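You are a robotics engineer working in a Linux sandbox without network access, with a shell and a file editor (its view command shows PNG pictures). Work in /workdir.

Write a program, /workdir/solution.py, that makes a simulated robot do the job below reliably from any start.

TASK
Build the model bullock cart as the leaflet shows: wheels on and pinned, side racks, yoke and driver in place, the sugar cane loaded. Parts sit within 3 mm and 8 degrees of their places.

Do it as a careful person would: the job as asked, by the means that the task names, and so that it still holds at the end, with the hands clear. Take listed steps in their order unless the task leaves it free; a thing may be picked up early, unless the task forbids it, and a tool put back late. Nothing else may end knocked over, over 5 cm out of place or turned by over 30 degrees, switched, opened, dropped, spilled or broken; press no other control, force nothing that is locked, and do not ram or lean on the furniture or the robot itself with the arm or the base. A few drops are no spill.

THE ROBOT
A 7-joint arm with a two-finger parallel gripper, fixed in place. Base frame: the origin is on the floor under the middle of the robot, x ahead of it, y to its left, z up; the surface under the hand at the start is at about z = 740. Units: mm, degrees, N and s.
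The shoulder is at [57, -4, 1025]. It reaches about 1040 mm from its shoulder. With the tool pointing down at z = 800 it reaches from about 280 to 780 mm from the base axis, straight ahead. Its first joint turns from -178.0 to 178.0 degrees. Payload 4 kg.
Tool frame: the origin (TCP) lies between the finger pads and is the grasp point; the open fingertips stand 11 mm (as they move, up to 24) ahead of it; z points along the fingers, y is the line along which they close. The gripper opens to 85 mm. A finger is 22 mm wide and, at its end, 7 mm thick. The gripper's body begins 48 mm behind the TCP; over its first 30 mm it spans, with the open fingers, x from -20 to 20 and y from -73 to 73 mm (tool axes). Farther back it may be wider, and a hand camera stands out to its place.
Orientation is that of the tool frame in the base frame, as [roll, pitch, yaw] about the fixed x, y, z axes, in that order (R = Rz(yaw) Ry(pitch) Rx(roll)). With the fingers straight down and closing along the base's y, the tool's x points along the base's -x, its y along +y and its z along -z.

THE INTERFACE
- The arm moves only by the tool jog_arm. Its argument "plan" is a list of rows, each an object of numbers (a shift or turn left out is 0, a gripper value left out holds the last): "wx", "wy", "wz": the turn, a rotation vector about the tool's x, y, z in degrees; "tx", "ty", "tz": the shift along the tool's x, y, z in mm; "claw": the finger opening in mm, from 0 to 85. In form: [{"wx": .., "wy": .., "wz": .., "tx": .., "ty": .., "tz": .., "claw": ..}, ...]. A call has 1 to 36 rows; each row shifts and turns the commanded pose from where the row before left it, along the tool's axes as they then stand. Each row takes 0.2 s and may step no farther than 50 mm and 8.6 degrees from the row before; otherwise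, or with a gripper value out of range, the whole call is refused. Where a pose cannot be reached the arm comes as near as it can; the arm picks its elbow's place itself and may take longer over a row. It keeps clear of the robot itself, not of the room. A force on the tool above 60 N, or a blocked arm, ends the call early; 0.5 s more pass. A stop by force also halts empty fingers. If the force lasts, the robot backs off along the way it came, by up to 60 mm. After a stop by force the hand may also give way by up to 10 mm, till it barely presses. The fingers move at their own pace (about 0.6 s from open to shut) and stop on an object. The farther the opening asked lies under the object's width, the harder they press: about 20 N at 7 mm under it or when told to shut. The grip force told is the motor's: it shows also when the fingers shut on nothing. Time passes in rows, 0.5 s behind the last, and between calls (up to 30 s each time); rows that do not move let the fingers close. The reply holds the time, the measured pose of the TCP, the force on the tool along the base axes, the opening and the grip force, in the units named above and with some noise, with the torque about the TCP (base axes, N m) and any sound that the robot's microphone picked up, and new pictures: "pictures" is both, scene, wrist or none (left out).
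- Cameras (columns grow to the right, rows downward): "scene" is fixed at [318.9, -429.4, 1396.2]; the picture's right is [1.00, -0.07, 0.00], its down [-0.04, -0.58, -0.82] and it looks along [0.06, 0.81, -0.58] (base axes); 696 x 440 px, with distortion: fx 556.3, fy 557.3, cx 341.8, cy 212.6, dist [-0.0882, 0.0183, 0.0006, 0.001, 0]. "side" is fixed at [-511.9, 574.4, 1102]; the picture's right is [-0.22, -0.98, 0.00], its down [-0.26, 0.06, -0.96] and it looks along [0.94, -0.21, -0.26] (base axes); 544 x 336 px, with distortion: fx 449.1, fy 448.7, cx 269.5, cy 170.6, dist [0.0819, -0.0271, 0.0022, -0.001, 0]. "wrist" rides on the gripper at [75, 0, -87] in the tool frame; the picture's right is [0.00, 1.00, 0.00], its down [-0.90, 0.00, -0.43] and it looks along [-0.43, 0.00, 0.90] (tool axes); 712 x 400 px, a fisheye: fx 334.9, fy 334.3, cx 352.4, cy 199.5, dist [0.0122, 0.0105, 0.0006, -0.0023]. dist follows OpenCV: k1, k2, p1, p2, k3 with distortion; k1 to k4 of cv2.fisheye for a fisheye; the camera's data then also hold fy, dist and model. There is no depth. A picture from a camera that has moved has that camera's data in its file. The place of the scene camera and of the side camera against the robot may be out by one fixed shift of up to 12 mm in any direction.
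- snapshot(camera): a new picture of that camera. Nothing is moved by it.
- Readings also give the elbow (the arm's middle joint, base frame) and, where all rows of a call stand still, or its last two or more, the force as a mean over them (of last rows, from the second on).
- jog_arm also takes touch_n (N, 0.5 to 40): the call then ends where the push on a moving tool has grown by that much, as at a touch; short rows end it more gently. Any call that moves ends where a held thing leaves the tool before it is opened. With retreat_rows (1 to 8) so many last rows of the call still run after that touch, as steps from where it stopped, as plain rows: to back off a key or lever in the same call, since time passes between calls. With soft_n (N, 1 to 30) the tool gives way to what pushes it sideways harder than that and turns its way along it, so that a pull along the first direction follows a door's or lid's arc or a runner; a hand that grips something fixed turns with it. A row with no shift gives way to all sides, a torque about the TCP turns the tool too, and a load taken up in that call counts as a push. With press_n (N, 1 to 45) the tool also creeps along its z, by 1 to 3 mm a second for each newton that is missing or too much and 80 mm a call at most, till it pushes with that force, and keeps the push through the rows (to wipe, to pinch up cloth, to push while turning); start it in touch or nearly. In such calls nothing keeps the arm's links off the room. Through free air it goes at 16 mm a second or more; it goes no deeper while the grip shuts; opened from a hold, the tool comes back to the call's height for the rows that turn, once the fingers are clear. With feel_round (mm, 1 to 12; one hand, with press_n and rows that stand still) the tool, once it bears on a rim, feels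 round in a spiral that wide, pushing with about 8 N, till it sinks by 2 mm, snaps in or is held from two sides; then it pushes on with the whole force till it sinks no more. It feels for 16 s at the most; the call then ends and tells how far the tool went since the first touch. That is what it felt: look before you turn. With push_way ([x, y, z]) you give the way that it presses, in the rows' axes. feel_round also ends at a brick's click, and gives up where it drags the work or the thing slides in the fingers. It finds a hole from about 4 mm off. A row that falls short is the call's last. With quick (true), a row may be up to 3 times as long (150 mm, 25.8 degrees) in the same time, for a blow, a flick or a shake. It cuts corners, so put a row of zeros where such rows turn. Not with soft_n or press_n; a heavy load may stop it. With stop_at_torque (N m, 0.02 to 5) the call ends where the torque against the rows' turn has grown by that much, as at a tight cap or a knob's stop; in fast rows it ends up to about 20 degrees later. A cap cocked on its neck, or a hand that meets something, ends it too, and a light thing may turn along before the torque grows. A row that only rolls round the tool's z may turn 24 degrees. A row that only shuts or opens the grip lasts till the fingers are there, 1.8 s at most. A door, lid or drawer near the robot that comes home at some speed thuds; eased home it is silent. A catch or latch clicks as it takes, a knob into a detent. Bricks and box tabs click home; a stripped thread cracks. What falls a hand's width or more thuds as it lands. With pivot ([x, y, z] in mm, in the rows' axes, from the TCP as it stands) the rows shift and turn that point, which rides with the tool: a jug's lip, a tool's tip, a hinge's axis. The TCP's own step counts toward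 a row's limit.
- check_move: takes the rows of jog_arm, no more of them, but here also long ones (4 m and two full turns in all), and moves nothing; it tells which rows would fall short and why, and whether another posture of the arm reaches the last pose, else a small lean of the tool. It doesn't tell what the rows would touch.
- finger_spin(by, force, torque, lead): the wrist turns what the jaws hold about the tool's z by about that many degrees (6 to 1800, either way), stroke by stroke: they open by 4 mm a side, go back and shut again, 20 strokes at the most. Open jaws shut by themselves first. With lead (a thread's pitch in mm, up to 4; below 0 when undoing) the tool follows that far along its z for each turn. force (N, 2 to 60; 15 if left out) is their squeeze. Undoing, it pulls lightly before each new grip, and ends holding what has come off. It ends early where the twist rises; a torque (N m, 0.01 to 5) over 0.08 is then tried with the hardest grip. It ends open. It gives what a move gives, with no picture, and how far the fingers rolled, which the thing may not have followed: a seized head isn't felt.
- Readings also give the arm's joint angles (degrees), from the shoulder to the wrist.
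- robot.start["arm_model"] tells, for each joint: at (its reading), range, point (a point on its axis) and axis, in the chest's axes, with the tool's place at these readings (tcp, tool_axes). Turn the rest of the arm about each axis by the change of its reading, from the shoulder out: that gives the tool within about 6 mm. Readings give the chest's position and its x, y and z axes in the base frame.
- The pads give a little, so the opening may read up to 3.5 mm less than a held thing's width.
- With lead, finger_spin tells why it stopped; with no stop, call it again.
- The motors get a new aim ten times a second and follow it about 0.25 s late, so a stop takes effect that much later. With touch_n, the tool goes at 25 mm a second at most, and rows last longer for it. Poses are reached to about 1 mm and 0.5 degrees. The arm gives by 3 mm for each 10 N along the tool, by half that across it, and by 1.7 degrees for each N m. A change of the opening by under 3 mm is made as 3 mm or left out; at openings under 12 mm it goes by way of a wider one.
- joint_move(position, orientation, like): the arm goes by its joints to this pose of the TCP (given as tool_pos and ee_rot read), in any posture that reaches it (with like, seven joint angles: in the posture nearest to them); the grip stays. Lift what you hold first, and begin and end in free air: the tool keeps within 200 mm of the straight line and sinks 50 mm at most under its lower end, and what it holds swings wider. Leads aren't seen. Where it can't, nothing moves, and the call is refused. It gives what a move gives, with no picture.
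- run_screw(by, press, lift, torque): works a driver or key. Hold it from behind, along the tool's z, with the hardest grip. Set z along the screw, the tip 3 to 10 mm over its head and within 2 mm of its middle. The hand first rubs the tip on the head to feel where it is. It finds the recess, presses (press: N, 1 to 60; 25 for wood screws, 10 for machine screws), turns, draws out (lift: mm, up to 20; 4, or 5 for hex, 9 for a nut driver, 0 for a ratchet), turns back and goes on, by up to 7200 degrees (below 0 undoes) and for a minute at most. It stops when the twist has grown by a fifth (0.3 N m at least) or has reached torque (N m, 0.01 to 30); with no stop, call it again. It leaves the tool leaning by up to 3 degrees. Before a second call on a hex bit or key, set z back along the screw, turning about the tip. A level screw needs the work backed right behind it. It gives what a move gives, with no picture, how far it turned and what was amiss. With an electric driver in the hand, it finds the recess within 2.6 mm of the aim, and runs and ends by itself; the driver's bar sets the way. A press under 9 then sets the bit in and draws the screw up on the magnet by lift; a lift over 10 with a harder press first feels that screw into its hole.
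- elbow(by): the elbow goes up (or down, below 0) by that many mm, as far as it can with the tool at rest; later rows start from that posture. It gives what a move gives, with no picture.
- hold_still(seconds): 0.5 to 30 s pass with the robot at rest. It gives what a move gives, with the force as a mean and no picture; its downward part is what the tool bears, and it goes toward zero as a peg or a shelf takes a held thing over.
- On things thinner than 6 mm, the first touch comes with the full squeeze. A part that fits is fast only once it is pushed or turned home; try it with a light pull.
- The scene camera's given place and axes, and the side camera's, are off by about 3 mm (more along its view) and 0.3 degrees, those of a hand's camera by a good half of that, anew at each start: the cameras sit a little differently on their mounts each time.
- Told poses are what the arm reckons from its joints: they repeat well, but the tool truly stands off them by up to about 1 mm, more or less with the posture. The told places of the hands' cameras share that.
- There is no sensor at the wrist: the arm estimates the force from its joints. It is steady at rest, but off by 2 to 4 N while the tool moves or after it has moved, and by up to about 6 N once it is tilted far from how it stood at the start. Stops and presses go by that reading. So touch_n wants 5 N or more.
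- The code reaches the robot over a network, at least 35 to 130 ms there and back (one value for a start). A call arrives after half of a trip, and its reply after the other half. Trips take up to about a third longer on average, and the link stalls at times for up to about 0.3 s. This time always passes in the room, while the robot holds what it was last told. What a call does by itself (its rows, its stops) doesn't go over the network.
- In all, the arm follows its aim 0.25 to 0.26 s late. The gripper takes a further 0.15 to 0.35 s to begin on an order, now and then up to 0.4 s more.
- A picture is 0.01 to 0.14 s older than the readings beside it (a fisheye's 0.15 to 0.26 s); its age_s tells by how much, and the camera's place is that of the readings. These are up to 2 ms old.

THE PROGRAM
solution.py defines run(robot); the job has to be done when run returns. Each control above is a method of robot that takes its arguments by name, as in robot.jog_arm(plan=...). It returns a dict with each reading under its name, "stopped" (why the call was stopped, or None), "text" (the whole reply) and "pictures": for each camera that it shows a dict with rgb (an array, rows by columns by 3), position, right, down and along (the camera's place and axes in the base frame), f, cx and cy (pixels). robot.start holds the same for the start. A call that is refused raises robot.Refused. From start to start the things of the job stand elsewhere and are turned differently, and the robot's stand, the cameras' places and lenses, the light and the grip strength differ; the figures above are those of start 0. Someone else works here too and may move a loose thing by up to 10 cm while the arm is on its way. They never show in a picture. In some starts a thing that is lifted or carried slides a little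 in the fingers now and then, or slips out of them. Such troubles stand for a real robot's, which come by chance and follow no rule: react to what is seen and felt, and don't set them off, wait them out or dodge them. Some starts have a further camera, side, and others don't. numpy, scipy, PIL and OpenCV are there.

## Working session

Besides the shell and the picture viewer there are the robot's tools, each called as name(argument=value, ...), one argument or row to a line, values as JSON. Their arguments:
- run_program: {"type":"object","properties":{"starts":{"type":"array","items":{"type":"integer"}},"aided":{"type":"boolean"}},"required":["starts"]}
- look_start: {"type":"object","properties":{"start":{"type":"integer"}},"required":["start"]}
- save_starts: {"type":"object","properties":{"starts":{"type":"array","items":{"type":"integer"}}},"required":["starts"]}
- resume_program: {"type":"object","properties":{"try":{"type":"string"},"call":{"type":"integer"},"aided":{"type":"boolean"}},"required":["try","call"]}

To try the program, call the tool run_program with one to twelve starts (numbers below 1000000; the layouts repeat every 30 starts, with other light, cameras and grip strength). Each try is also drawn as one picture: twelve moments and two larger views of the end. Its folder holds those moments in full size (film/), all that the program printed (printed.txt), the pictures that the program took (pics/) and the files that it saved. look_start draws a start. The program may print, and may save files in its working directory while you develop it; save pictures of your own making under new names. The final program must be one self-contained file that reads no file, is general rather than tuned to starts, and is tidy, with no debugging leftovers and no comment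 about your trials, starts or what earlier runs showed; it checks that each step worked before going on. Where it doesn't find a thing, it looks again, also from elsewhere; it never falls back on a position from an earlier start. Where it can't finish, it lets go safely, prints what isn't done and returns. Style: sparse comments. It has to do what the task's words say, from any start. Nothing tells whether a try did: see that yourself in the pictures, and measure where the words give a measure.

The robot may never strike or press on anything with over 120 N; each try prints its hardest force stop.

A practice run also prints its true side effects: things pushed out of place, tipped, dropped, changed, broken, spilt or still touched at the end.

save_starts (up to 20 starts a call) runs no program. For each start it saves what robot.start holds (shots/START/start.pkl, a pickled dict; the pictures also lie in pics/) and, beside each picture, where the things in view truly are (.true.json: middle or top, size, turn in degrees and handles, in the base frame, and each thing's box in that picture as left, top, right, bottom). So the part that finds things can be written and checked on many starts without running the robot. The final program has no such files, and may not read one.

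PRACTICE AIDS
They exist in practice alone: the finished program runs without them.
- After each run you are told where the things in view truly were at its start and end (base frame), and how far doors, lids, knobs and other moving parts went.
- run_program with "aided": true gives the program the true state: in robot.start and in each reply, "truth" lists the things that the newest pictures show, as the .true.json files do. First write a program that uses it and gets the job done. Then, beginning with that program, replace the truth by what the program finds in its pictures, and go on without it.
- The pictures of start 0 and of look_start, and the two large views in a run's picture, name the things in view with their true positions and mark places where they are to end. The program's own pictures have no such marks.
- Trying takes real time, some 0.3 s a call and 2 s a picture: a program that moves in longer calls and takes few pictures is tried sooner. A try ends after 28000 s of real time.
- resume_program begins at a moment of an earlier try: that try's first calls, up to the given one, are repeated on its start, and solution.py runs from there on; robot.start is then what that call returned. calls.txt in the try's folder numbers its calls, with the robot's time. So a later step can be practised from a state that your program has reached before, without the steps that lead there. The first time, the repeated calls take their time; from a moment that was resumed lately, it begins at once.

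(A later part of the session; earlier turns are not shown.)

```bash
cd /workdir; sed -n 310,620p src/f_task.py
```

```text
        arm.line(moved(start, way * distance), 2 if distance > 10 else 1.2, touch_n=seat.push)
        if not self.world.locate(cart, [self.look()]):
            arm.line(start, 3)
            raise Trouble("the cart isn't where it was")
        gained = (arm.pose - start - seat.on(cart.pose).pose + before.pose)[:3, 3] @ way
        dbg("  push %.1f gained %.1f" % (distance, gained), (seat.on(cart.pose).pose - before.pose)[:3, 3])
        return distance - gained

    def slide_on(self, seat, put):
        arm, cart = self.arm, self.world.cart
        for aside, up in ((0, 0), (1.3, 0), (-1.3, 0), (0, -1), (0, 1)):
            placed = seat.on(cart.pose)
            height = self.axle_height(self.poised(placed, put, 6))
            ready = moved(self.poised(placed, put, 2), cart.pose[:3, 1] * aside)
            arm.settle(moved(ready, Z * (height + up - ready[2, 3])), 0.3)
            lost = self.push_wheel(seat, 7)
            if lost < 1.7:
                left = seat.entry - 5 + lost
                for _ in range(3):
                    left = self.push_wheel(seat, left + 0.5) - 0.5
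                    if left < 1.3:
                        break
                return
            arm.line(moved(arm.pose, -placed.way * (13 - lost)), 3)
            self.track(self.look())
        raise Trouble("the wheel doesn't go onto the axle")

    def open_and_leave(self, opening):
        arm = self.arm
        arm.claw(opening)
        arm.line(arm.pose @ shift(z=-35), 7)
        for _ in range(3):
            if clearance(hand(OPEN), arm.pose, self.world.bodies) < 10:
                arm.line(moved(arm.pose, Z * 25))
        arm.claw(OPEN)

    def let_go(self, opening):
        part, self.held = self.held, None
        part.pose = self.arm.pose @ self.hold
        self.open_and_leave(opening)
        return part

    def mount(self, seat):
        cart = self.world.cart
        self.tries_in_grip += 1
        put = self.line_up(seat, cart)
        if seat.kind == "wheel":
            self.slide_on(seat, put)
        else:
            self.drop_in(seat.on(cart.pose), put)
        part = self.let_go(put.opening)
        part.pose = seat.on(cart.pose).pose
        self.verify(part, seat)

    def verify(self, part, seat):
        part.seat = None
        self.world.locate(self.world.cart, self.examine(part, self.vantage(part)))
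        if not self.seated(part, seat):
            raise Trouble(f"the {part.kind} doesn't sit right")
        part.seat = seat

    def seated(self, part, seat):
        offset, tilt = self.world.error(part, seat)
        dbg("  seated?", part.kind, offset, "%.1f" % tilt)
        depth = offset @ seat.way
        aside = norm(offset - depth * seat.way)
        return abs(depth) < TOLERANCE and aside < (TOLERANCE if seat.kind == "cane" else PEG_TOLERANCE) and tilt < TILT_TOLERANCE

    def holds(self, part):
        """How the part is held or could be, cheapest first: rows of cost, pose in the tool frame and width."""
        if self.held:
            return [(0, self.hold, round(self.width))]
        picks = [plan_pick(part, grip, self.world.besides(part)) for grip in GRIPS[part.kind]]
        return sorted(((p.cost + p.grip.cost, inv(p.grip.pose), p.grip.width) for p in picks if p), key=lambda h: h[0])

    def spot_for(self, part):
        """A board and a free place on it, which the part can be brought to and mounted from."""
        others, cart, holds = self.world.besides(part), self.world.cart.pose, self.holds(part)
        seats = [s.on(cart) for s in self.open_seats() if s.kind == part.kind and serving_cost([s], cart, others) < np.inf]
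        boards = sorted(self.world.all("board"), key=lambda b: sum(norm(o.at - b.at) < 170 for o in others))
        for lay, board, y in product(LAYS[part.kind], boards, (0, -70, 70)):
            options = []
            for yaw in range(0, 360, 45):
                spot = Seat(part.kind, shift(0, y, 20 - lowest(part.shape, lay)) @ turn(Z, yaw) @ lay, -Z, 4)
                placed, least = spot.on(board.pose), np.inf
                room = clearance(part.shape, moved(placed.pose, Z * 20), [b for b in others if b is not board])
                for cost, hold, width in holds if room > 15 and not blockers(placed, others) else ():
                    put = plan_put(placed, hold, width, others, least - cost)
                    least = cost + put.cost if put else least
                options += [(least, spot)] if least < np.inf else []
            for _, spot in sorted(options, key=lambda option: option[0]):
                if not seats or any(plan_mount(Body(part.kind, board.pose @ spot.pose), seat, others) for seat in seats):
                    return board, spot
        part.tried.clear()
        raise Trouble(f"the {part.kind} can't be set aside")

    def set_aside(self, part):
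        """Sets a part down on a board, to have it out of the way or to take it in another grip."""
        board, spot = self.spot_for(part)
        dbg("ASIDE", part.kind, spot.pose[:3, 2:].T.ravel())
        if not self.held:
            self.take(part, spot.on(board.pose))
        put = self.line_up(spot, board)
        if self.arm.line(moved(self.home(spot.on(board.pose), put), -Z * 4), 1.2, touch_n=spot.push):
            self.arm.line(moved(self.arm.pose, Z * 1))
        self.check_hold()
        self.let_go(put.opening)

    def draw_cart(self, seats):
        """Draws the cart by its deck to a place where these seats can be served."""
        def meets(body, by):
            gaps = [clearance(cart.shape, moved(cart.pose, by * share + 5 * Z), [body]) for share in (0, 0.5, 1)]
            return min(gaps[1:]) < min(gaps[0] - 0.5, 2)

        arm, world, cart = self.arm, self.world, self.world.cart
        self.examine(cart, self.vantage(Body("cart", moved(cart.pose, Z * 78))))
        others = [b for b in world.besides(cart) if not b.seat]
        pick, options = plan_grip(cart, others), []
        for distance, heading in product((25, 45, 80) if pick else (), range(0, 360, 30)):
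            by = turn(Z, heading)[:3, 0] * distance
            met = [b for b in others if meets(b, by)]
            if strain(moved(pick.tool, by)) < np.inf and all(b.shape.rests for b in met):
                options.append((serving_cost(seats, moved(cart.pose, by), others) + distance + 100 * len(met), by, met))
        cost, by, met = min(options, key=lambda option: option[0], default=(np.inf, None, None))
        if cost == np.inf:
            raise Trouble("the cart stands where it can't be built on")
        if met:
            return self.set_aside(met[0])
        dbg("DRAW", by)
        self.reach(pick)
        arm.claw(0)
        arm.line(moved(arm.pose, by), 5, touch_n=15)
        world.put(cart, moved(cart.pose, (arm.pose - pick.tool)[:3, 3] * (1, 1, 0)))
        return self.open_and_leave(OPEN)

    # ------------------------------------------------------------ the driver's facing

    def gaze_error(self, doll):
        """By how much the doll has to be turned to look ahead."""
        ahead, marks = bearing(-self.world.cart.pose[:3, 1]), []
        head = doll.at + Z * 18.5
        for asides in ((45, -45), (130, -130), (85, -85, 180)):
            for aside in asides:
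                views = self.look_from(
                    shift(*head) @ turn(Z, ahead + aside * scale) @ turn(Y, lean) @ turn(X, 180) @ shift(25, 0, -back)
                    for scale in (1, 1.3) for lean in (15, 5, -10) for back in (35, 50, 70))
                for view in views:
                    seen = Body(doll.kind, doll.pose)
                    refine(seen, views, self.world.besides(doll), [1, 1, 0.3, 0.3, 0.3, 0.1], (4, 2, 2))
                    marks.append(eye_marks(seen, view))
            facing, plain = gaze(marks) if marks else (0, 0)
            dbg("  gaze", wrap(ahead - facing), "%.2f" % plain)
            if plain > (0.2 if len(marks) < 3 else 0.1):
                return wrap(ahead - facing)
        raise Trouble("the driver's face can't be made out")

    def face_forward(self):
        arm, doll = self.arm, self.world.all("driver")[0]
        seat, grip = doll.seat, GRIPS["driver"][0]
        for _ in range(4):
            by = self.gaze_error(doll)
            if abs(by) < 3.5:
                self.facing_forward = True
                return
            self.verify(doll, seat)
            self.reach(Pick(0, pointing(doll.at + Z * grip.pose[2, 3], 0, -by / 2), grip, grip.width + 10))
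            arm.claw(0)
            count = int(abs(by) / 8) + 1
            arm.follow([nudge(arm.pose, [0, 0, 0, 0, 0, by * (k + 1) / count]) for k in range(count)])
            self.open_and_leave(grip.width + 10)
        raise Trouble("the driver doesn't face forward")

    # ------------------------------------------------------------ the steps

    def open_seats(self):
        return [seat for seat in SEATS if not any(b.seat is seat for b in self.world.bodies)]

    def fill(self, seats):
        """Does the next thing needed to get a part into one of these seats, which take the same kind."""
        world, kind = self.world, seats[0].kind
        self.search({"cart", kind})
        parts = [b for b in world.all(kind) if not b.seat]
        if not parts or not world.all("cart"):
            raise Trouble(f"no {kind} can be found")
        options, in_the_way = [], []
        for part, seat in product([self.held] if self.held else parts, seats):
            placed, others = seat.on(world.cart.pose), world.besides(part)
            if not self.held and not part.doubted and norm(world.error(part, seat)[0]) < 6:
                part.doubted = True
                return self.verify(part, seat)
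            in_the_way += blockers(placed, others)
            plan = not blockers(placed, others) and (
                plan_put(placed, self.hold, round(self.width), others) if self.held
                else plan_mount(part, placed, others))
            options += [(plan.cost, part, seat)] if plan else []
        if self.held and (not options or self.tries_in_grip > 1):
            return self.set_aside(self.held)
        if not options and serving_cost(seats, world.cart.pose, world.bodies) == np.inf:
            return self.draw_cart(seats)
        if not options:
            part = (in_the_way or parts)[0]
            self.examine(part, self.vantage(part))
            part.doubted, doubted = True, part.doubted
            return self.set_aside(part) if doubted else None
        _, part, seat = min(options, key=lambda option: option[0])
        if not self.held:
            self.take(part, seat.on(world.cart.pose))
        return self.mount(seat)

    def inspect(self):
        """Looks the finished model over; a part that doesn't show plainly in its place gets a closer look."""
        world = self.world
        middle = carry(world.cart.pose, np.array([[0, -60, 120.0]]))[0]
        views = [v for twist in (90, -90) for v in self.look_from(
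            pointing(middle, lean, twist) @ shift(z=-back) for lean in (0, 15) for back in (70, 110))]
        if not views or not world.locate(world.cart, views):
            raise Trouble("the cart isn't where it was")
        for part in [b for b in world.bodies if b.seat]:
            for view in views:
                view.explain(world.besides(part))
            fit = world.fit(part.kind, part.pose, views, world.besides(part))
            dbg_fit("final", Body(part.kind, fit.pose), fit, views)
            if not (sound(part.kind, fit) and self.seated(Body(part.kind, fit.pose), part.seat)):
                self.verify(part, part.seat)

    def advance(self):
        """Does the next step; true once all is done."""
        seats = self.open_seats()
        if self.held and self.held.kind != seats[0].kind:
            self.set_aside(self.held)
        elif seats and seats[0].kind != "cane":
            self.facing_forward &= seats[0].kind != "driver"
            self.fill([s for s in seats if s.kind == seats[0].kind])
        elif not self.facing_forward:
            self.face_forward()
        elif seats:
            self.fill(seats)
        else:
            self.inspect()
            return True
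        return False

    def get_clear(self):
        if self.held:
            self.withdraw()
        elif self.arm.opening < OPEN - 5:
            self.open_and_leave(self.arm.opening + 8)

    def recover(self):
        self.get_clear()
        views = self.survey(polar(self.arm.pose)[0], np.clip(polar(self.arm.pose)[1], 420, 560), asides=(-15, 0, 15))
        self.world.review(views, self.held)
        self.world.discover(views)

    def build(self):
        """Works through the steps; returns what stopped it, if anything did."""
        step, troubles = self.prepare, []
        for _ in range(70):
            try:
                if step():
                    return None
                step = self.advance
            except (Trouble, self.robot.Refused) as trouble:
                print("Trying again:", trouble)
                troubles.append(str(trouble))
                if troubles[-5:] == [str(trouble)] * 5 or len(troubles) > 24:
                    break
                step = self.recover if self.world.all("cart") else self.prepare
        return troubles[-1] if troubles else "too many steps"

    def finish(self):
        """Lays down what is still held, and lifts the hand clear."""
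        with suppress(Trouble, self.robot.Refused):
            if self.held:
                self.set_aside(self.held)
        with suppress(Trouble, self.robot.Refused):
            if self.held:
                self.arm.line(moved(self.arm.pose, Z * (TABLE - self.arm.pose[2, 3])), 5, touch_n=6)
                self.let_go(self.width + 12)
            self.get_clear()
            self.go(unpolar([polar(self.arm.pose)[0], 420, 1080, 0, 0, np.clip(self.arm.roll, -90, 90)]))


def run(robot):
    builder = Builder(robot)
    trouble = builder.build()
    builder.finish()
    if trouble:
        print(f"Not done ({trouble}); still to fit:", ", ".join(s.kind for s in builder.open_seats()) or "nothing")
    else:
        print("The cart is built.")
```

```bash
cd /workdir; cat build.py dev/lib.py dev/t39.py dev/t17.py dev/check.py dev/p.sh dev/ed.py; ls src
```

```text
import glob,re,sys
src=''.join(open(f).read() for f in sorted(glob.glob('/workdir/src/*.py')))
if 'final' in sys.argv: src=''.join(l for l in src.splitlines(True) if not re.match(r'\s*dbg\w*\(',l))
else: src+='\n'+open('/workdir/dev/hooks.py').read()+open('/workdir/dev/tofile.py').read()+''.join('\n'+open(f).read() for f in sys.argv[1:])
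open('/workdir/solution.py','w').write(src); compile(src,'s','exec'); print(len(src.splitlines()),'lines')
import glob,pickle,time,sys
exec(''.join(open(f).read() for f in sorted(glob.glob('/workdir/src/[a-f]_*.py'))))
exec(open('/workdir/dev/hooks.py').read())
KIND={'model cart with bullocks':'cart','cart wheel':'wheel','brass linch pin':'pin','side rack':'rack','yoke':'yoke','driver doll':'driver','sugar cane bundle':'cane','load board':'board','wheel board':'board'}
def load(f,cam=None):
    d=pickle.load(open(f,'rb')); T=np.eye(4); T[:3,:3]=d['R']; T[:3,3]=d['p']
    v=View(cam or Camera(),d['pic'],T,d['w']); v.truth=d.get('truth') or []; v.name=f; return v
def truth_body(t):
    k=KIND.get(t['name'])
    if not k: return None
    T=shift(*t['centre'])@turn(Z,t['yaw'])
    if k=='cart': T=T@shift(-1,89.7,0); T[2,3]=740
    if k=='board': T[2,3]=740
    if k=='wheel': T=T@turn(Y,90) if t['centre'][2]>770 else T
    return Body(k,T)
def outline(v,bodies,im=None,sc=1,col=(0,255,255)):
    if im is None: im=cv2.resize(v.rgb.astype(np.uint8),None,fx=sc,fy=sc,interpolation=cv2.INTER_CUBIC)
    for b in bodies:
        p=v.edges(b,[o for o in bodies if o is not b],2)
        if not len(p): continue
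        uv=v.project(carry(b.pose,p[:,:3])); m=misses_of(v,p,b.pose)
        for u,mm,r in zip(uv,m,p[:,8]):
            cv2.circle(im,(int(round((u[0]+.5)*sc-.5)),int(round((u[1]+.5)*sc-.5))),0 if sc<3 else 1,col if r and abs(mm)<1 else (255,0,255),-1)
    return im
def crop(v,b,bodies,size=300,pad=1.25):
    uv=v.project(carry(b.pose,b.shape.corners)); c=(uv.min(0)+uv.max(0))/2; h=max(np.ptp(uv,axis=0).max()*pad/2,20); sc=size/2/h
    M=np.array([[sc,0,size/2-sc*c[0]],[0,sc,size/2-sc*c[1]]])
    im=cv2.warpAffine(v.rgb.astype(np.uint8),M,(size,size),flags=cv2.INTER_CUBIC)
    p=v.edges(b,[o for o in bodies if o is not b],2)
    if len(p):
        uv=v.project(carry(b.pose,p[:,:3]))@M[:,:2].T+M[:,2]; m=misses_of(v,p,b.pose)
        for u,mm,r in zip(uv,m,p[:,8]): cv2.circle(im,(int(round(u[0])),int(round(u[1]))),1,(0,255,255) if r and abs(mm)<1 else (255,0,255),-1)
    return im
def save(name,ims,cols=3):
    h=max(i.shape[0] for i in ims); w=max(i.shape[1] for i in ims)
    ims=[cv2.copyMakeBorder(i,0,h-i.shape[0],0,w-i.shape[1],0) for i in ims]
    while len(ims)%cols: ims.append(ims[0]*0)
    cv2.imwrite(f'/workdir/pics/{name}.png',np.vstack([np.hstack(ims[k:k+cols]) for k in range(0,len(ims),cols)])[:,:,::-1])
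def from_start(s,cam=None):
    T=shift(*s['tool_pos']); T[:3,:3]=Rotation.from_euler('xyz',s['ee_rot'],degrees=True).as_matrix()
    return View(cam or Camera(),s['pictures']['wrist'],T,s['gripper_width'])
def dims(groups,spread,prior=1.0,show=True):
    """groups: list of (body, views, others); fits the bounds of every solid and one pose per group"""
    shape=groups[0][0].shape; S=shape.solids; lo=np.array([s.corners.min(0) for s in S]); hi=np.array([s.corners.max(0) for s in S])
    n=6*len(S); N=n+6*len(groups); Js=[];ms=[];ws=[]
    for g,(b,views,others) in enumerate(groups):
        for v in views:
            p=v.edges(b,others,3)
            if not len(p): continue
            k=np.argmin([abs(s.distance(p[:,:3]))+(9 if s.colour==0 else 0) for s in S],axis=0); f=(p[:,:3]-lo[k])/(hi[k]-lo[k])
            m=misses_of(v,p,b.pose); J=np.zeros((len(p),N),np.float32)
            for a in range(3):
                q=p.copy(); q[:,a]+=.01; d=(misses_of(v,q,b.pose)-m)/.01
                J[np.arange(len(p)),6*k+2*a]=d*(1-f[:,a]); J[np.arange(len(p)),6*k+2*a+1]=d*f[:,a]
            for a in range(6): J[:,n+6*g+a]=(misses_of(v,p,b.pose@motion(.01*np.eye(6)[a]))-m)/.01
            Js.append(J);ms.append(m);ws.append(p[:,7]*p[:,8])
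    J=np.vstack(Js);m=np.concatenate(ms);w0=np.concatenate(ws); x=np.zeros(N); P=np.r_[np.full(n,prior),np.tile(spread,len(groups))]**-2.
    for it in range(8):
        r=m+J@x; w=w0/(1+(r/max(.4,1.5-it*.3))**2)/.25/8; H=J.T@(w[:,None]*J).astype(np.float32)+np.diag(P); x=-np.linalg.solve(H,J.T@(w*m))
    print('median miss',np.median(abs(m)).round(3),'->',np.median(abs(m+J@x)).round(3))
    info=np.diag(H)
    for i,s in enumerate(S):
        if s.colour==0: continue
        o=np.c_[lo[i],hi[i]].ravel()
        print('%-7s'%list(PALETTE)[s.colour],' '.join(('%7.2f(%+.1f)'%(o[j]+x[6*i+j],x[6*i+j]) if info[6*i+j]>8 else '%7.1f(  ? )'%o[j]) for j in range(6)))
    return x[n:].reshape(-1,6)
def start_views(st):
    c=Camera(); S=[load(f'/workdir/runs/007_start{st}/survey{k}.pkl',c) for k in range(5)]; calibrate(c,S); return c,S
def near_groups(st,c):
    G={}
    for f in sorted(glob.glob(f'/workdir/runs/007_start{st}/near_*.pkl')): G.setdefault(f.split('near_')[1].rsplit('_',1)[0],[]).append(load(f,c))
    return G
def tilt_modes(t,b):
    return [b.pose] if t['tilt']<5 or b.kind in('cart','board') else None
def rect(v,T,xr,yr,sc,step=10):
    A,B=np.meshgrid(np.arange(xr[0],xr[1],1/sc),np.arange(yr[1],yr[0],-1/sc))
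    im=np.clip(sample(v.rgb,v.project(carry(T,np.stack([A,B,0*A],-1).reshape(-1,3))).reshape(*A.shape,2)),0,255).astype(np.uint8)
    for x in range(int(np.ceil(xr[0]/step))*step,int(xr[1])+1,step):
        u=int(round((x-xr[0])*sc)); im[::4,u:u+1]=(0,255,255); cv2.putText(im,str(x),(u+1,10),0,.35,(0,0,0),1)
    for y in range(int(np.ceil(yr[0]/step))*step,int(yr[1])+1,step):
        w=int(round((yr[1]-y)*sc)); im[w:w+1,::4]=(0,255,255); cv2.putText(im,str(y),(1,w-1),0,.35,(0,0,0),1)
    return im
class Run:
    def __init__(s,name):
        s.dir=glob.glob(f'/workdir/runs/{name}*')[0]; s.log=pickle.load(open(s.dir+'/log.pkl','rb')); s.cam=Camera()
        s.files=sorted(glob.glob(s.dir+'/pics/*_wrist.png'))[-len(s.log):]
        V=[s.view(n) for n in range(1,min(6,len(s.log)))]
        if not s.log[0].get('rigid'): calibrate(s.cam,V)
    def view(s,n):
        e=s.log[n-1]; T=e['told']
        if e.get('rigid'): s.cam.mount=s.log[-1]['mount']
        pic=dict(rgb=cv2.imread(s.files[n-1])[:,:,::-1].copy(),position=T[:3,3],along=T[:3,2],right=T[:3,0],f=e['focal'][0],fy=e['focal'][1],cx=e['centre'][0],cy=e['centre'][1],dist=e['dist'])
        v=View(s.cam,pic,e['tool'],e['opening']); v.n=n; v.truth=e['truth']; return v
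    def world(s,n):
        e=s.log[n-1]; w=World()
        for k,p,seat in e['bodies']:
            b=Body(k,p); b.seat=None if seat is None else SEATS[seat]; w.bodies.append(b)
        w.held=None if e['held'] is None else w.bodies[e['held']]; return w
def nearest(w,kind,v): return min(w.all(kind),key=lambda b:norm(b.at-v.tool[:3,3]))
exec(open('/workdir/dev/lib.py').read())
import re
ims=[]
for name in sys.argv[1:]:
    r=Run(name); f=r.dir+'/dbg.txt'; f=f if glob.glob(f) else r.dir+'/printed.txt'
    n=int(re.findall(r'preclose cane \d+,(\d+),',open(f).read())[0]); v=r.view(n); w=r.world(n+1); b=w.all('cane')[0]
    t=[t for t in v.truth if 'cane' in t['name']][0]; T=shift(*t['centre'])@turn(Z,t['yaw'])
    print(name,n,t['size'],t['yaw'],(inv(T)@b.pose)[:3,3],(inv(T)@v.pose)[:3,3])
    ims.append(rect(v,shift(*b.at)@turn(Z,t['yaw'])@shift(z=9.35),(-22,22),(-72,72),5,200))
save('m',ims,len(ims))
exec(open('/workdir/dev/lib.py').read())
r=Run(sys.argv[1]); ns=list(map(int,sys.argv[3:])); V=[r.view(n) for n in ns]; w=r.world(ns[-1]); LEVEL=2
b=nearest(w,sys.argv[2],V[-1]); t0=time.time(); f=w.locate(b,V); print('%.1fs'%(time.time()-t0))
save('m',[crop(v,b,w.bodies,330,2.0) for v in V],len(V))
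import sys,re,pickle,glob,numpy as np
T={'cart wheel':[(-54.3,0,56),(54.3,0,56)],'brass linch pin':[(-74.3,0,62),(74.3,0,62)],'side rack':[(-28,0,91),(28,0,91)],'yoke':[(0,-198.4,80.2)],'driver doll':[(0,-74.1,97.5)],'sugar cane bundle':[(0,7.5,93)]}
def check(name,things):
    c=[t for t in things if t['name'].startswith('model')][0]; a=np.radians(c['yaw']); R=np.array([[np.cos(a),-np.sin(a),0],[np.sin(a),np.cos(a),0],[0,0,1]])
    P={k:[(np.array(t['centre'])-c['centre'])@R+(1,-89.7,46) for t in things if t['name']==k] for k in T}
    F=[(p,min(T[k],key=lambda q:np.linalg.norm(p-q))) for k in ('side rack','yoke','driver doll','brass linch pin') for p in P[k]]
    F=[(p,np.array(q)) for p,q in F if np.linalg.norm(p-q)<5]+[(np.array([1,-89.7,46]),np.array([0.3,-89.7,46]))]
    A=np.vstack([[[1,0,-p[1]],[0,1,p[0]]] for p,q in F]+[[[0,0,120]]]); x=np.linalg.lstsq(A,np.r_[np.concatenate([(q-p)[:2] for p,q in F]),0],rcond=None)[0]
    P={k:[p+(x[0]-x[2]*p[1],x[1]+x[2]*p[0],0) for p in v] for k,v in P.items()}
    out=[];worst=0;wa=0
    for k in T:
        for p,t in zip(P[k],[t for t in things if t['name']==k]):
            e=min((p-q for q in T[k]),key=np.linalg.norm); worst=max(worst,np.linalg.norm(e))
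            d=(t['yaw']-c['yaw']); d=(d+180)%360-180 if k=='driver doll' else (d+90)%180-90
            if k=='brass linch pin': d=t.get('tilt',0)
            wa=max(wa,abs(d)); out.append('%s %.1f/%d'%(k.split()[-1][:3] if 'cane' not in k else 'cane',np.linalg.norm(e),d)+(' %s'%e.round(1) if 'cane' in k else ''))
    print(name,'OK ' if worst<3 and wa<8.1 and len(out)==9 else 'BAD',len(out),'%.1f mm %d deg |'%(worst,wa),' '.join(out))
for a in sys.argv[1:]:
    if a.endswith('.txt'):
        for l in open(a):
            if l.strip():
                n,l=l.split(':',1); check(n,[dict(name=m[0].strip(),centre=eval(m[1]),yaw=float(m[2])) for m in re.findall(r'([a-z ]+) middle (\[.*?\]), turned (\S+)',l)])
    else:
        for d in sorted(glob.glob(f'/workdir/runs/{a}*')):
            L=pickle.load(open(d+'/log.pkl','rb')); th=[]
            for e in L[::-1][:8]:
                for t in e['truth']:
                    if not any(u['name']==t['name'] and np.linalg.norm(np.subtract(u['centre'],t['centre']))<20 for u in th) and sum(u['name']==t['name'] for u in th)<len(T.get(t['name'],[0])): th.append(t)
            check(d.split('/')[-1],th)
#!/bin/bash
# p.sh RUN [all]
f=/workdir/runs/$1/dbg.txt; [ -f $f ] || f=/workdir/runs/$1/printed.txt
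if [ "$2" = all ]; then cut -c1-150 $f; else grep -vE "^(found|locate|final|preclose)|track [0-9]+ k 0|closed|off grip" $f | cut -c1-130; fi
def edit(p,*pairs):
    p='/workdir/'+p; s=open(p).read()
    for a,b in pairs:
        assert s.count(a)==1,(s.count(a),a)
        s=s.replace(a,b)
    open(p,'w').write(s)
def between(p,a,b,new):
    p='/workdir/'+p; s=open(p).read(); assert s.count(a)==1,(s.count(a),a); i=s.index(a); j=s.index(b,i+len(a)); open(p,'w').write(s[:i]+new+s[j:])
a_geometry.py
b_models.py
c_vision.py
d_world.py
e_plan.py
f_task.py
```

View /workdir/pics/m.png

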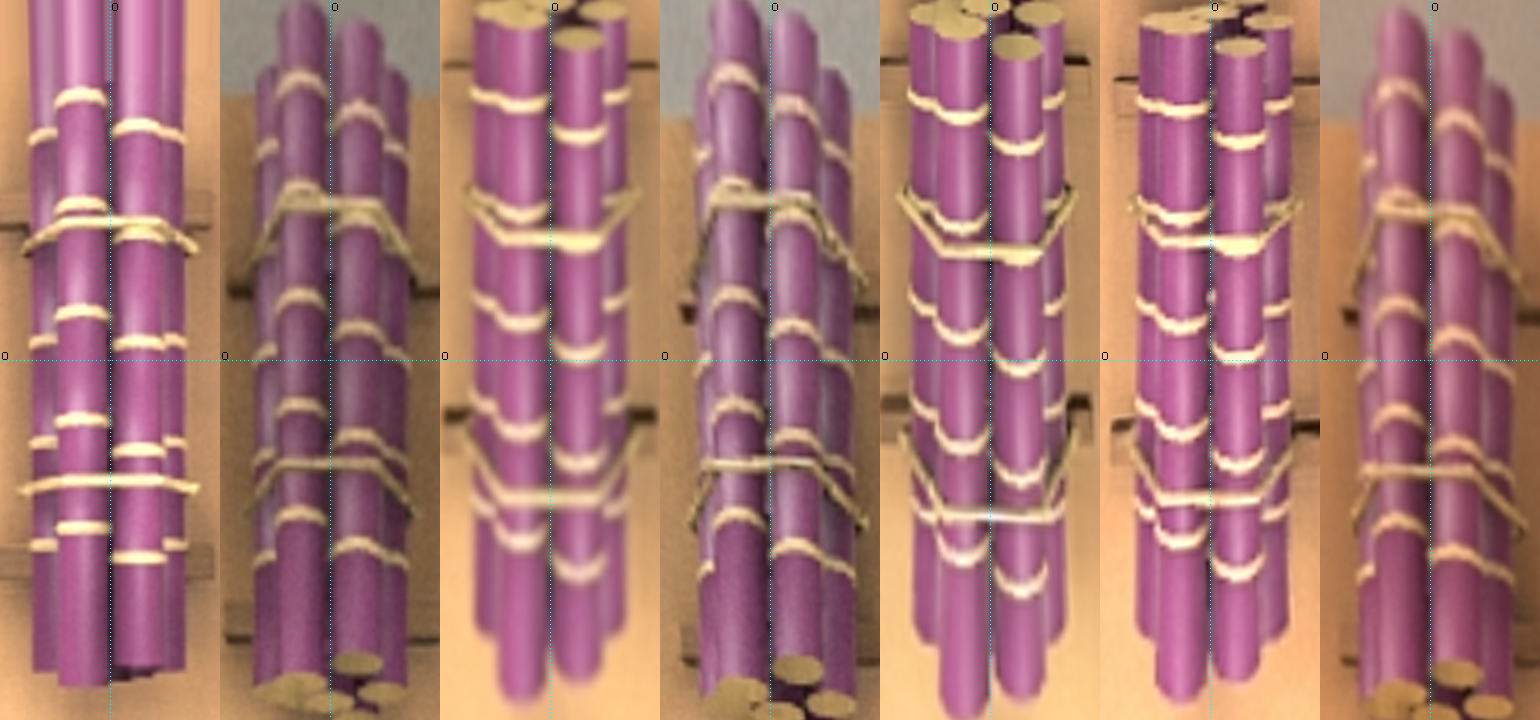

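```bash
cd /workdir; cat dev/hooks.py dev/tofile.py dev/show.py; python dev/check.py 016; grep -h "cane" runs/016_start121/dbg.txt | cut -c1-200
```

```text
import pickle as _pickle, time as _time
LEVEL=1; LOG=[]; TRUTH=[None]; CALLS=[0]; T0=_time.time()
KIND={'model cart with bullocks':'cart','cart wheel':'wheel','brass linch pin':'pin','side rack':'rack','yoke':'yoke','driver doll':'driver','sugar cane bundle':'cane','load board':'board','wheel board':'board'}
np.set_printoptions(precision=1,suppress=True,linewidth=200)
OUT=[]
def dbg(*a,level=1):
    if level<=LEVEL: print(*a,flush=True)
def truth_err(body,truth):
    T=[t for t in truth or [] if KIND.get(t['name'])==body.kind]
    if not T: return ''
    p=body.at+(body.pose[:3,:3]@[1,-89.7,46] if body.kind=='cart' else 0); t=min(T,key=lambda t:norm(t['centre']-p))
    return 'err %s tilt %.0f/%s'%((p-t['centre']).round(1),angle(body.pose[:3,2],Z),t['tilt'])
def dbg_fit(tag,body,fit,views):
    dbg(tag,body.kind,','.join(str(getattr(v,'n','')) for v in views),body.at.round(1),'NONE' if not fit else ' '.join('%.2f'%x for x in fit[1:]),truth_err(body,[t for t in getattr(views[-1],'truth',[])] or [t for v in views[::-1] for t in getattr(v,'truth',[])]))
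def dbg_reply(reply):
    TRUTH[0]=reply.get('truth'); CALLS[0]+=1
    if reply.get('stopped'): dbg('   stop:',reply['stopped'][:60],reply['contact_force'],reply.get('sound') or '',level=2)
def dbg_view(b,view):
    view.n=len(LOG)+1; view.truth=TRUTH[0] or []
    LOG.append(dict(n=view.n,call=CALLS[0]-1,tool=view.tool,opening=view.opening,told=view.pose,rigid=True,focal=view.focal,centre=view.centre,dist=view.dist,mount=b.camera.mount,truth=view.truth,
        bodies=[(o.kind,o.pose,SEATS.index(o.seat) if o.seat else None) for o in b.world.bodies],held=b.world.bodies.index(b.held) if b.held else None,hold=b.hold,seeming=b.seeming,width=b.width))
    _pickle.dump(LOG,open('log.pkl','wb'))
def dbg_pick(part,pick):
    dbg('PICK',part.kind,'call',CALLS[0]-1,'t %.0f'%(_time.time()-T0),'grip',[g is pick.grip for g in GRIPS[part.kind]].index(True),'open',pick.opening,'slope %.0f roll %.0f cost %.0f'%(angle(pick.tool[:3,2],-Z),wrist_roll(pick.tool),pick.cost))
def dbg_put(b,seat,put):
    T=b.arm.pose; dbg('PUT',seat.kind,'call',CALLS[0]-1,'drop',put.drop,'open',put.opening,'slope %.0f roll %.0f cost %.0f'%(angle(T[:3,2],-Z),b.arm.roll,put.cost))
def dbg_track(b,view,fits,pose):
    H=inv(view.tool)@pose; k=[f[1] is pose for f in fits].index(True)
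    dbg('  track',view.n,'k',k,'%.2f/%.2f'%(fits[k][0],fits[0][0]),np.r_[(H-b.seeming)[:3,3],rotvec(H@inv(b.seeming))],truth_err(b.held,view.truth))

import builtins as _b
def dbg(*a,level=1):
    if level<=LEVEL:
        with open('dbg.txt','a') as f: _b.print(*a,file=f)
def print(*a):
    dbg(*a); _b.print(*a)
exec(open('/workdir/dev/lib.py').read())
# show.py run kind|full n...
r=Run(sys.argv[1]); ims=[]
for n in map(int,sys.argv[3:]):
    v=r.view(n); w=r.world(n)
    ims.append(outline(v,w.bodies) if sys.argv[2]=='full' else crop(v,w.held if w.held and w.held.kind==sys.argv[2] else nearest(w,sys.argv[2],v),w.bodies,330,2.0))
save('m',ims,2 if sys.argv[2]=='full' else min(len(ims),4))
016_start121 OK  9 2.3 mm 7 deg | whe 1.1/0 whe 1.6/0 pin 0.6/7 pin 0.9/7 rac 0.4/0 rac 0.5/0 yok 0.4/0 dol 0.7/-1 cane 2.3/-1 [-0.4 -2.3  0. ]
016_start124 OK  9 1.4 mm 4 deg | whe 1.4/0 whe 1.3/0 pin 1.2/4 pin 1.1/3 rac 0.6/-1 rac 0.1/0 yok 0.3/0 dol 0.5/0 cane 1.1/0 [1.  0.5 0. ]
016_start126 OK  9 1.3 mm 7 deg | whe 1.3/0 whe 1.3/0 pin 0.5/7 pin 1.2/7 rac 1.1/0 rac 0.6/0 yok 0.8/0 dol 0.8/0 cane 0.8/0 [-0.4  0.7  0. ]
016_start128 BAD 9 514.9 mm 19 deg | whe 1.3/0 whe 1.5/0 pin 1.1/7 pin 0.8/5 rac 0.6/1 rac 0.5/0 yok 0.6/1 dol 1.1/0 cane 514.9/-19 [-507.8   35.4  -78. ]
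016_start129 OK  9 2.3 mm 7 deg | whe 1.5/0 whe 1.1/0 pin 0.5/7 pin 1.3/7 rac 0.6/0 rac 0.6/0 yok 0.4/-1 dol 0.9/1 cane 2.3/0 [1.  2.1 0. ]
016_start131 OK  9 1.5 mm 7 deg | whe 1.5/0 whe 1.0/0 pin 0.3/7 pin 0.4/4 rac 0.6/1 rac 0.5/1 yok 0.6/0 dol 0.8/0 cane 0.8/1 [0.3 0.8 0. ]
016_start132 OK  9 1.6 mm 7 deg | whe 1.3/-1 whe 1.6/0 pin 0.3/7 pin 0.4/6 rac 0.7/0 rac 0.6/0 yok 0.6/-1 dol 1.0/-3 cane 1.6/-1 [-0.5  1.5  0. ]
016_start133 OK  9 1.5 mm 7 deg | whe 1.0/0 whe 1.2/0 pin 0.7/7 pin 1.0/7 rac 0.2/-1 rac 0.9/0 yok 1.0/0 dol 0.7/1 cane 1.5/-1 [-1.2  0.9  0. ]
016_start134 OK  9 1.6 mm 7 deg | whe 1.1/0 whe 1.0/0 pin 1.3/7 pin 1.2/3 rac 0.7/-1 rac 0.2/0 yok 0.6/0 dol 0.6/-1 cane 1.6/-1 [-0.3  1.6  0. ]
016_start135 OK  9 2.0 mm 7 deg | whe 2.0/0 whe 1.0/0 pin 0.6/7 pin 0.9/7 rac 0.6/0 rac 1.4/0 yok 0.4/1 dol 0.7/1 cane 1.1/0 [0.2 1.1 0. ]
016_start137 BAD 9 532.0 mm 58 deg | whe 532.0/6 whe 1.2/0 pin 287.3/0 pin 107.1/0 rac 208.9/-2 rac 267.2/-2 yok 279.2/-2 dol 260.4/58 cane 378.6/-2 [372.7 -39.8 -53. ]
016_start138 OK  9 1.7 mm 7 deg | whe 1.7/1 whe 1.2/0 pin 0.8/7 pin 0.6/7 rac 0.5/1 rac 0.6/0 yok 0.6/0 dol 0.5/0 cane 1.6/1 [0.  1.6 0. ]
found cane 1,2,3,4,5 [727.5 148.1 780.9] 0.37 0.78 0.77 0.81 err [-0.5  0.1  0.9] tilt 2/0
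locate cane 106,107 [728.1 147.8 779.1] 0.23 0.74 0.74 0.65 err [ 0.1 -0.2 -0.9] tilt 1/0
PICK cane call 358 t 1074 grip 5 open 49 slope 1 roll -144 cost 17
preclose cane 106,107,108 [727.9 147.8 780.1] 0.29 0.68 0.68 0.68 err [-0.1 -0.2  0.1] tilt 0/0
PUT cane call 371 drop 0 open 46 slope 1 roll -4 cost 20
locate cane 113,114 [482.8 440.3 833.9] 0.23 0.77 0.77 0.80 err [0.8 0.3 0.9] tilt 1/0
  seated? cane [-0.2 -1.8  1. ] 1.2
final cane 115,116 [483.  440.3 831.9] 0.24 0.79 0.74 0.78 err [ 1.   0.3 -1.1] tilt 1/0
  seated? cane [-0.3 -1.4  0.2] 0.9
```

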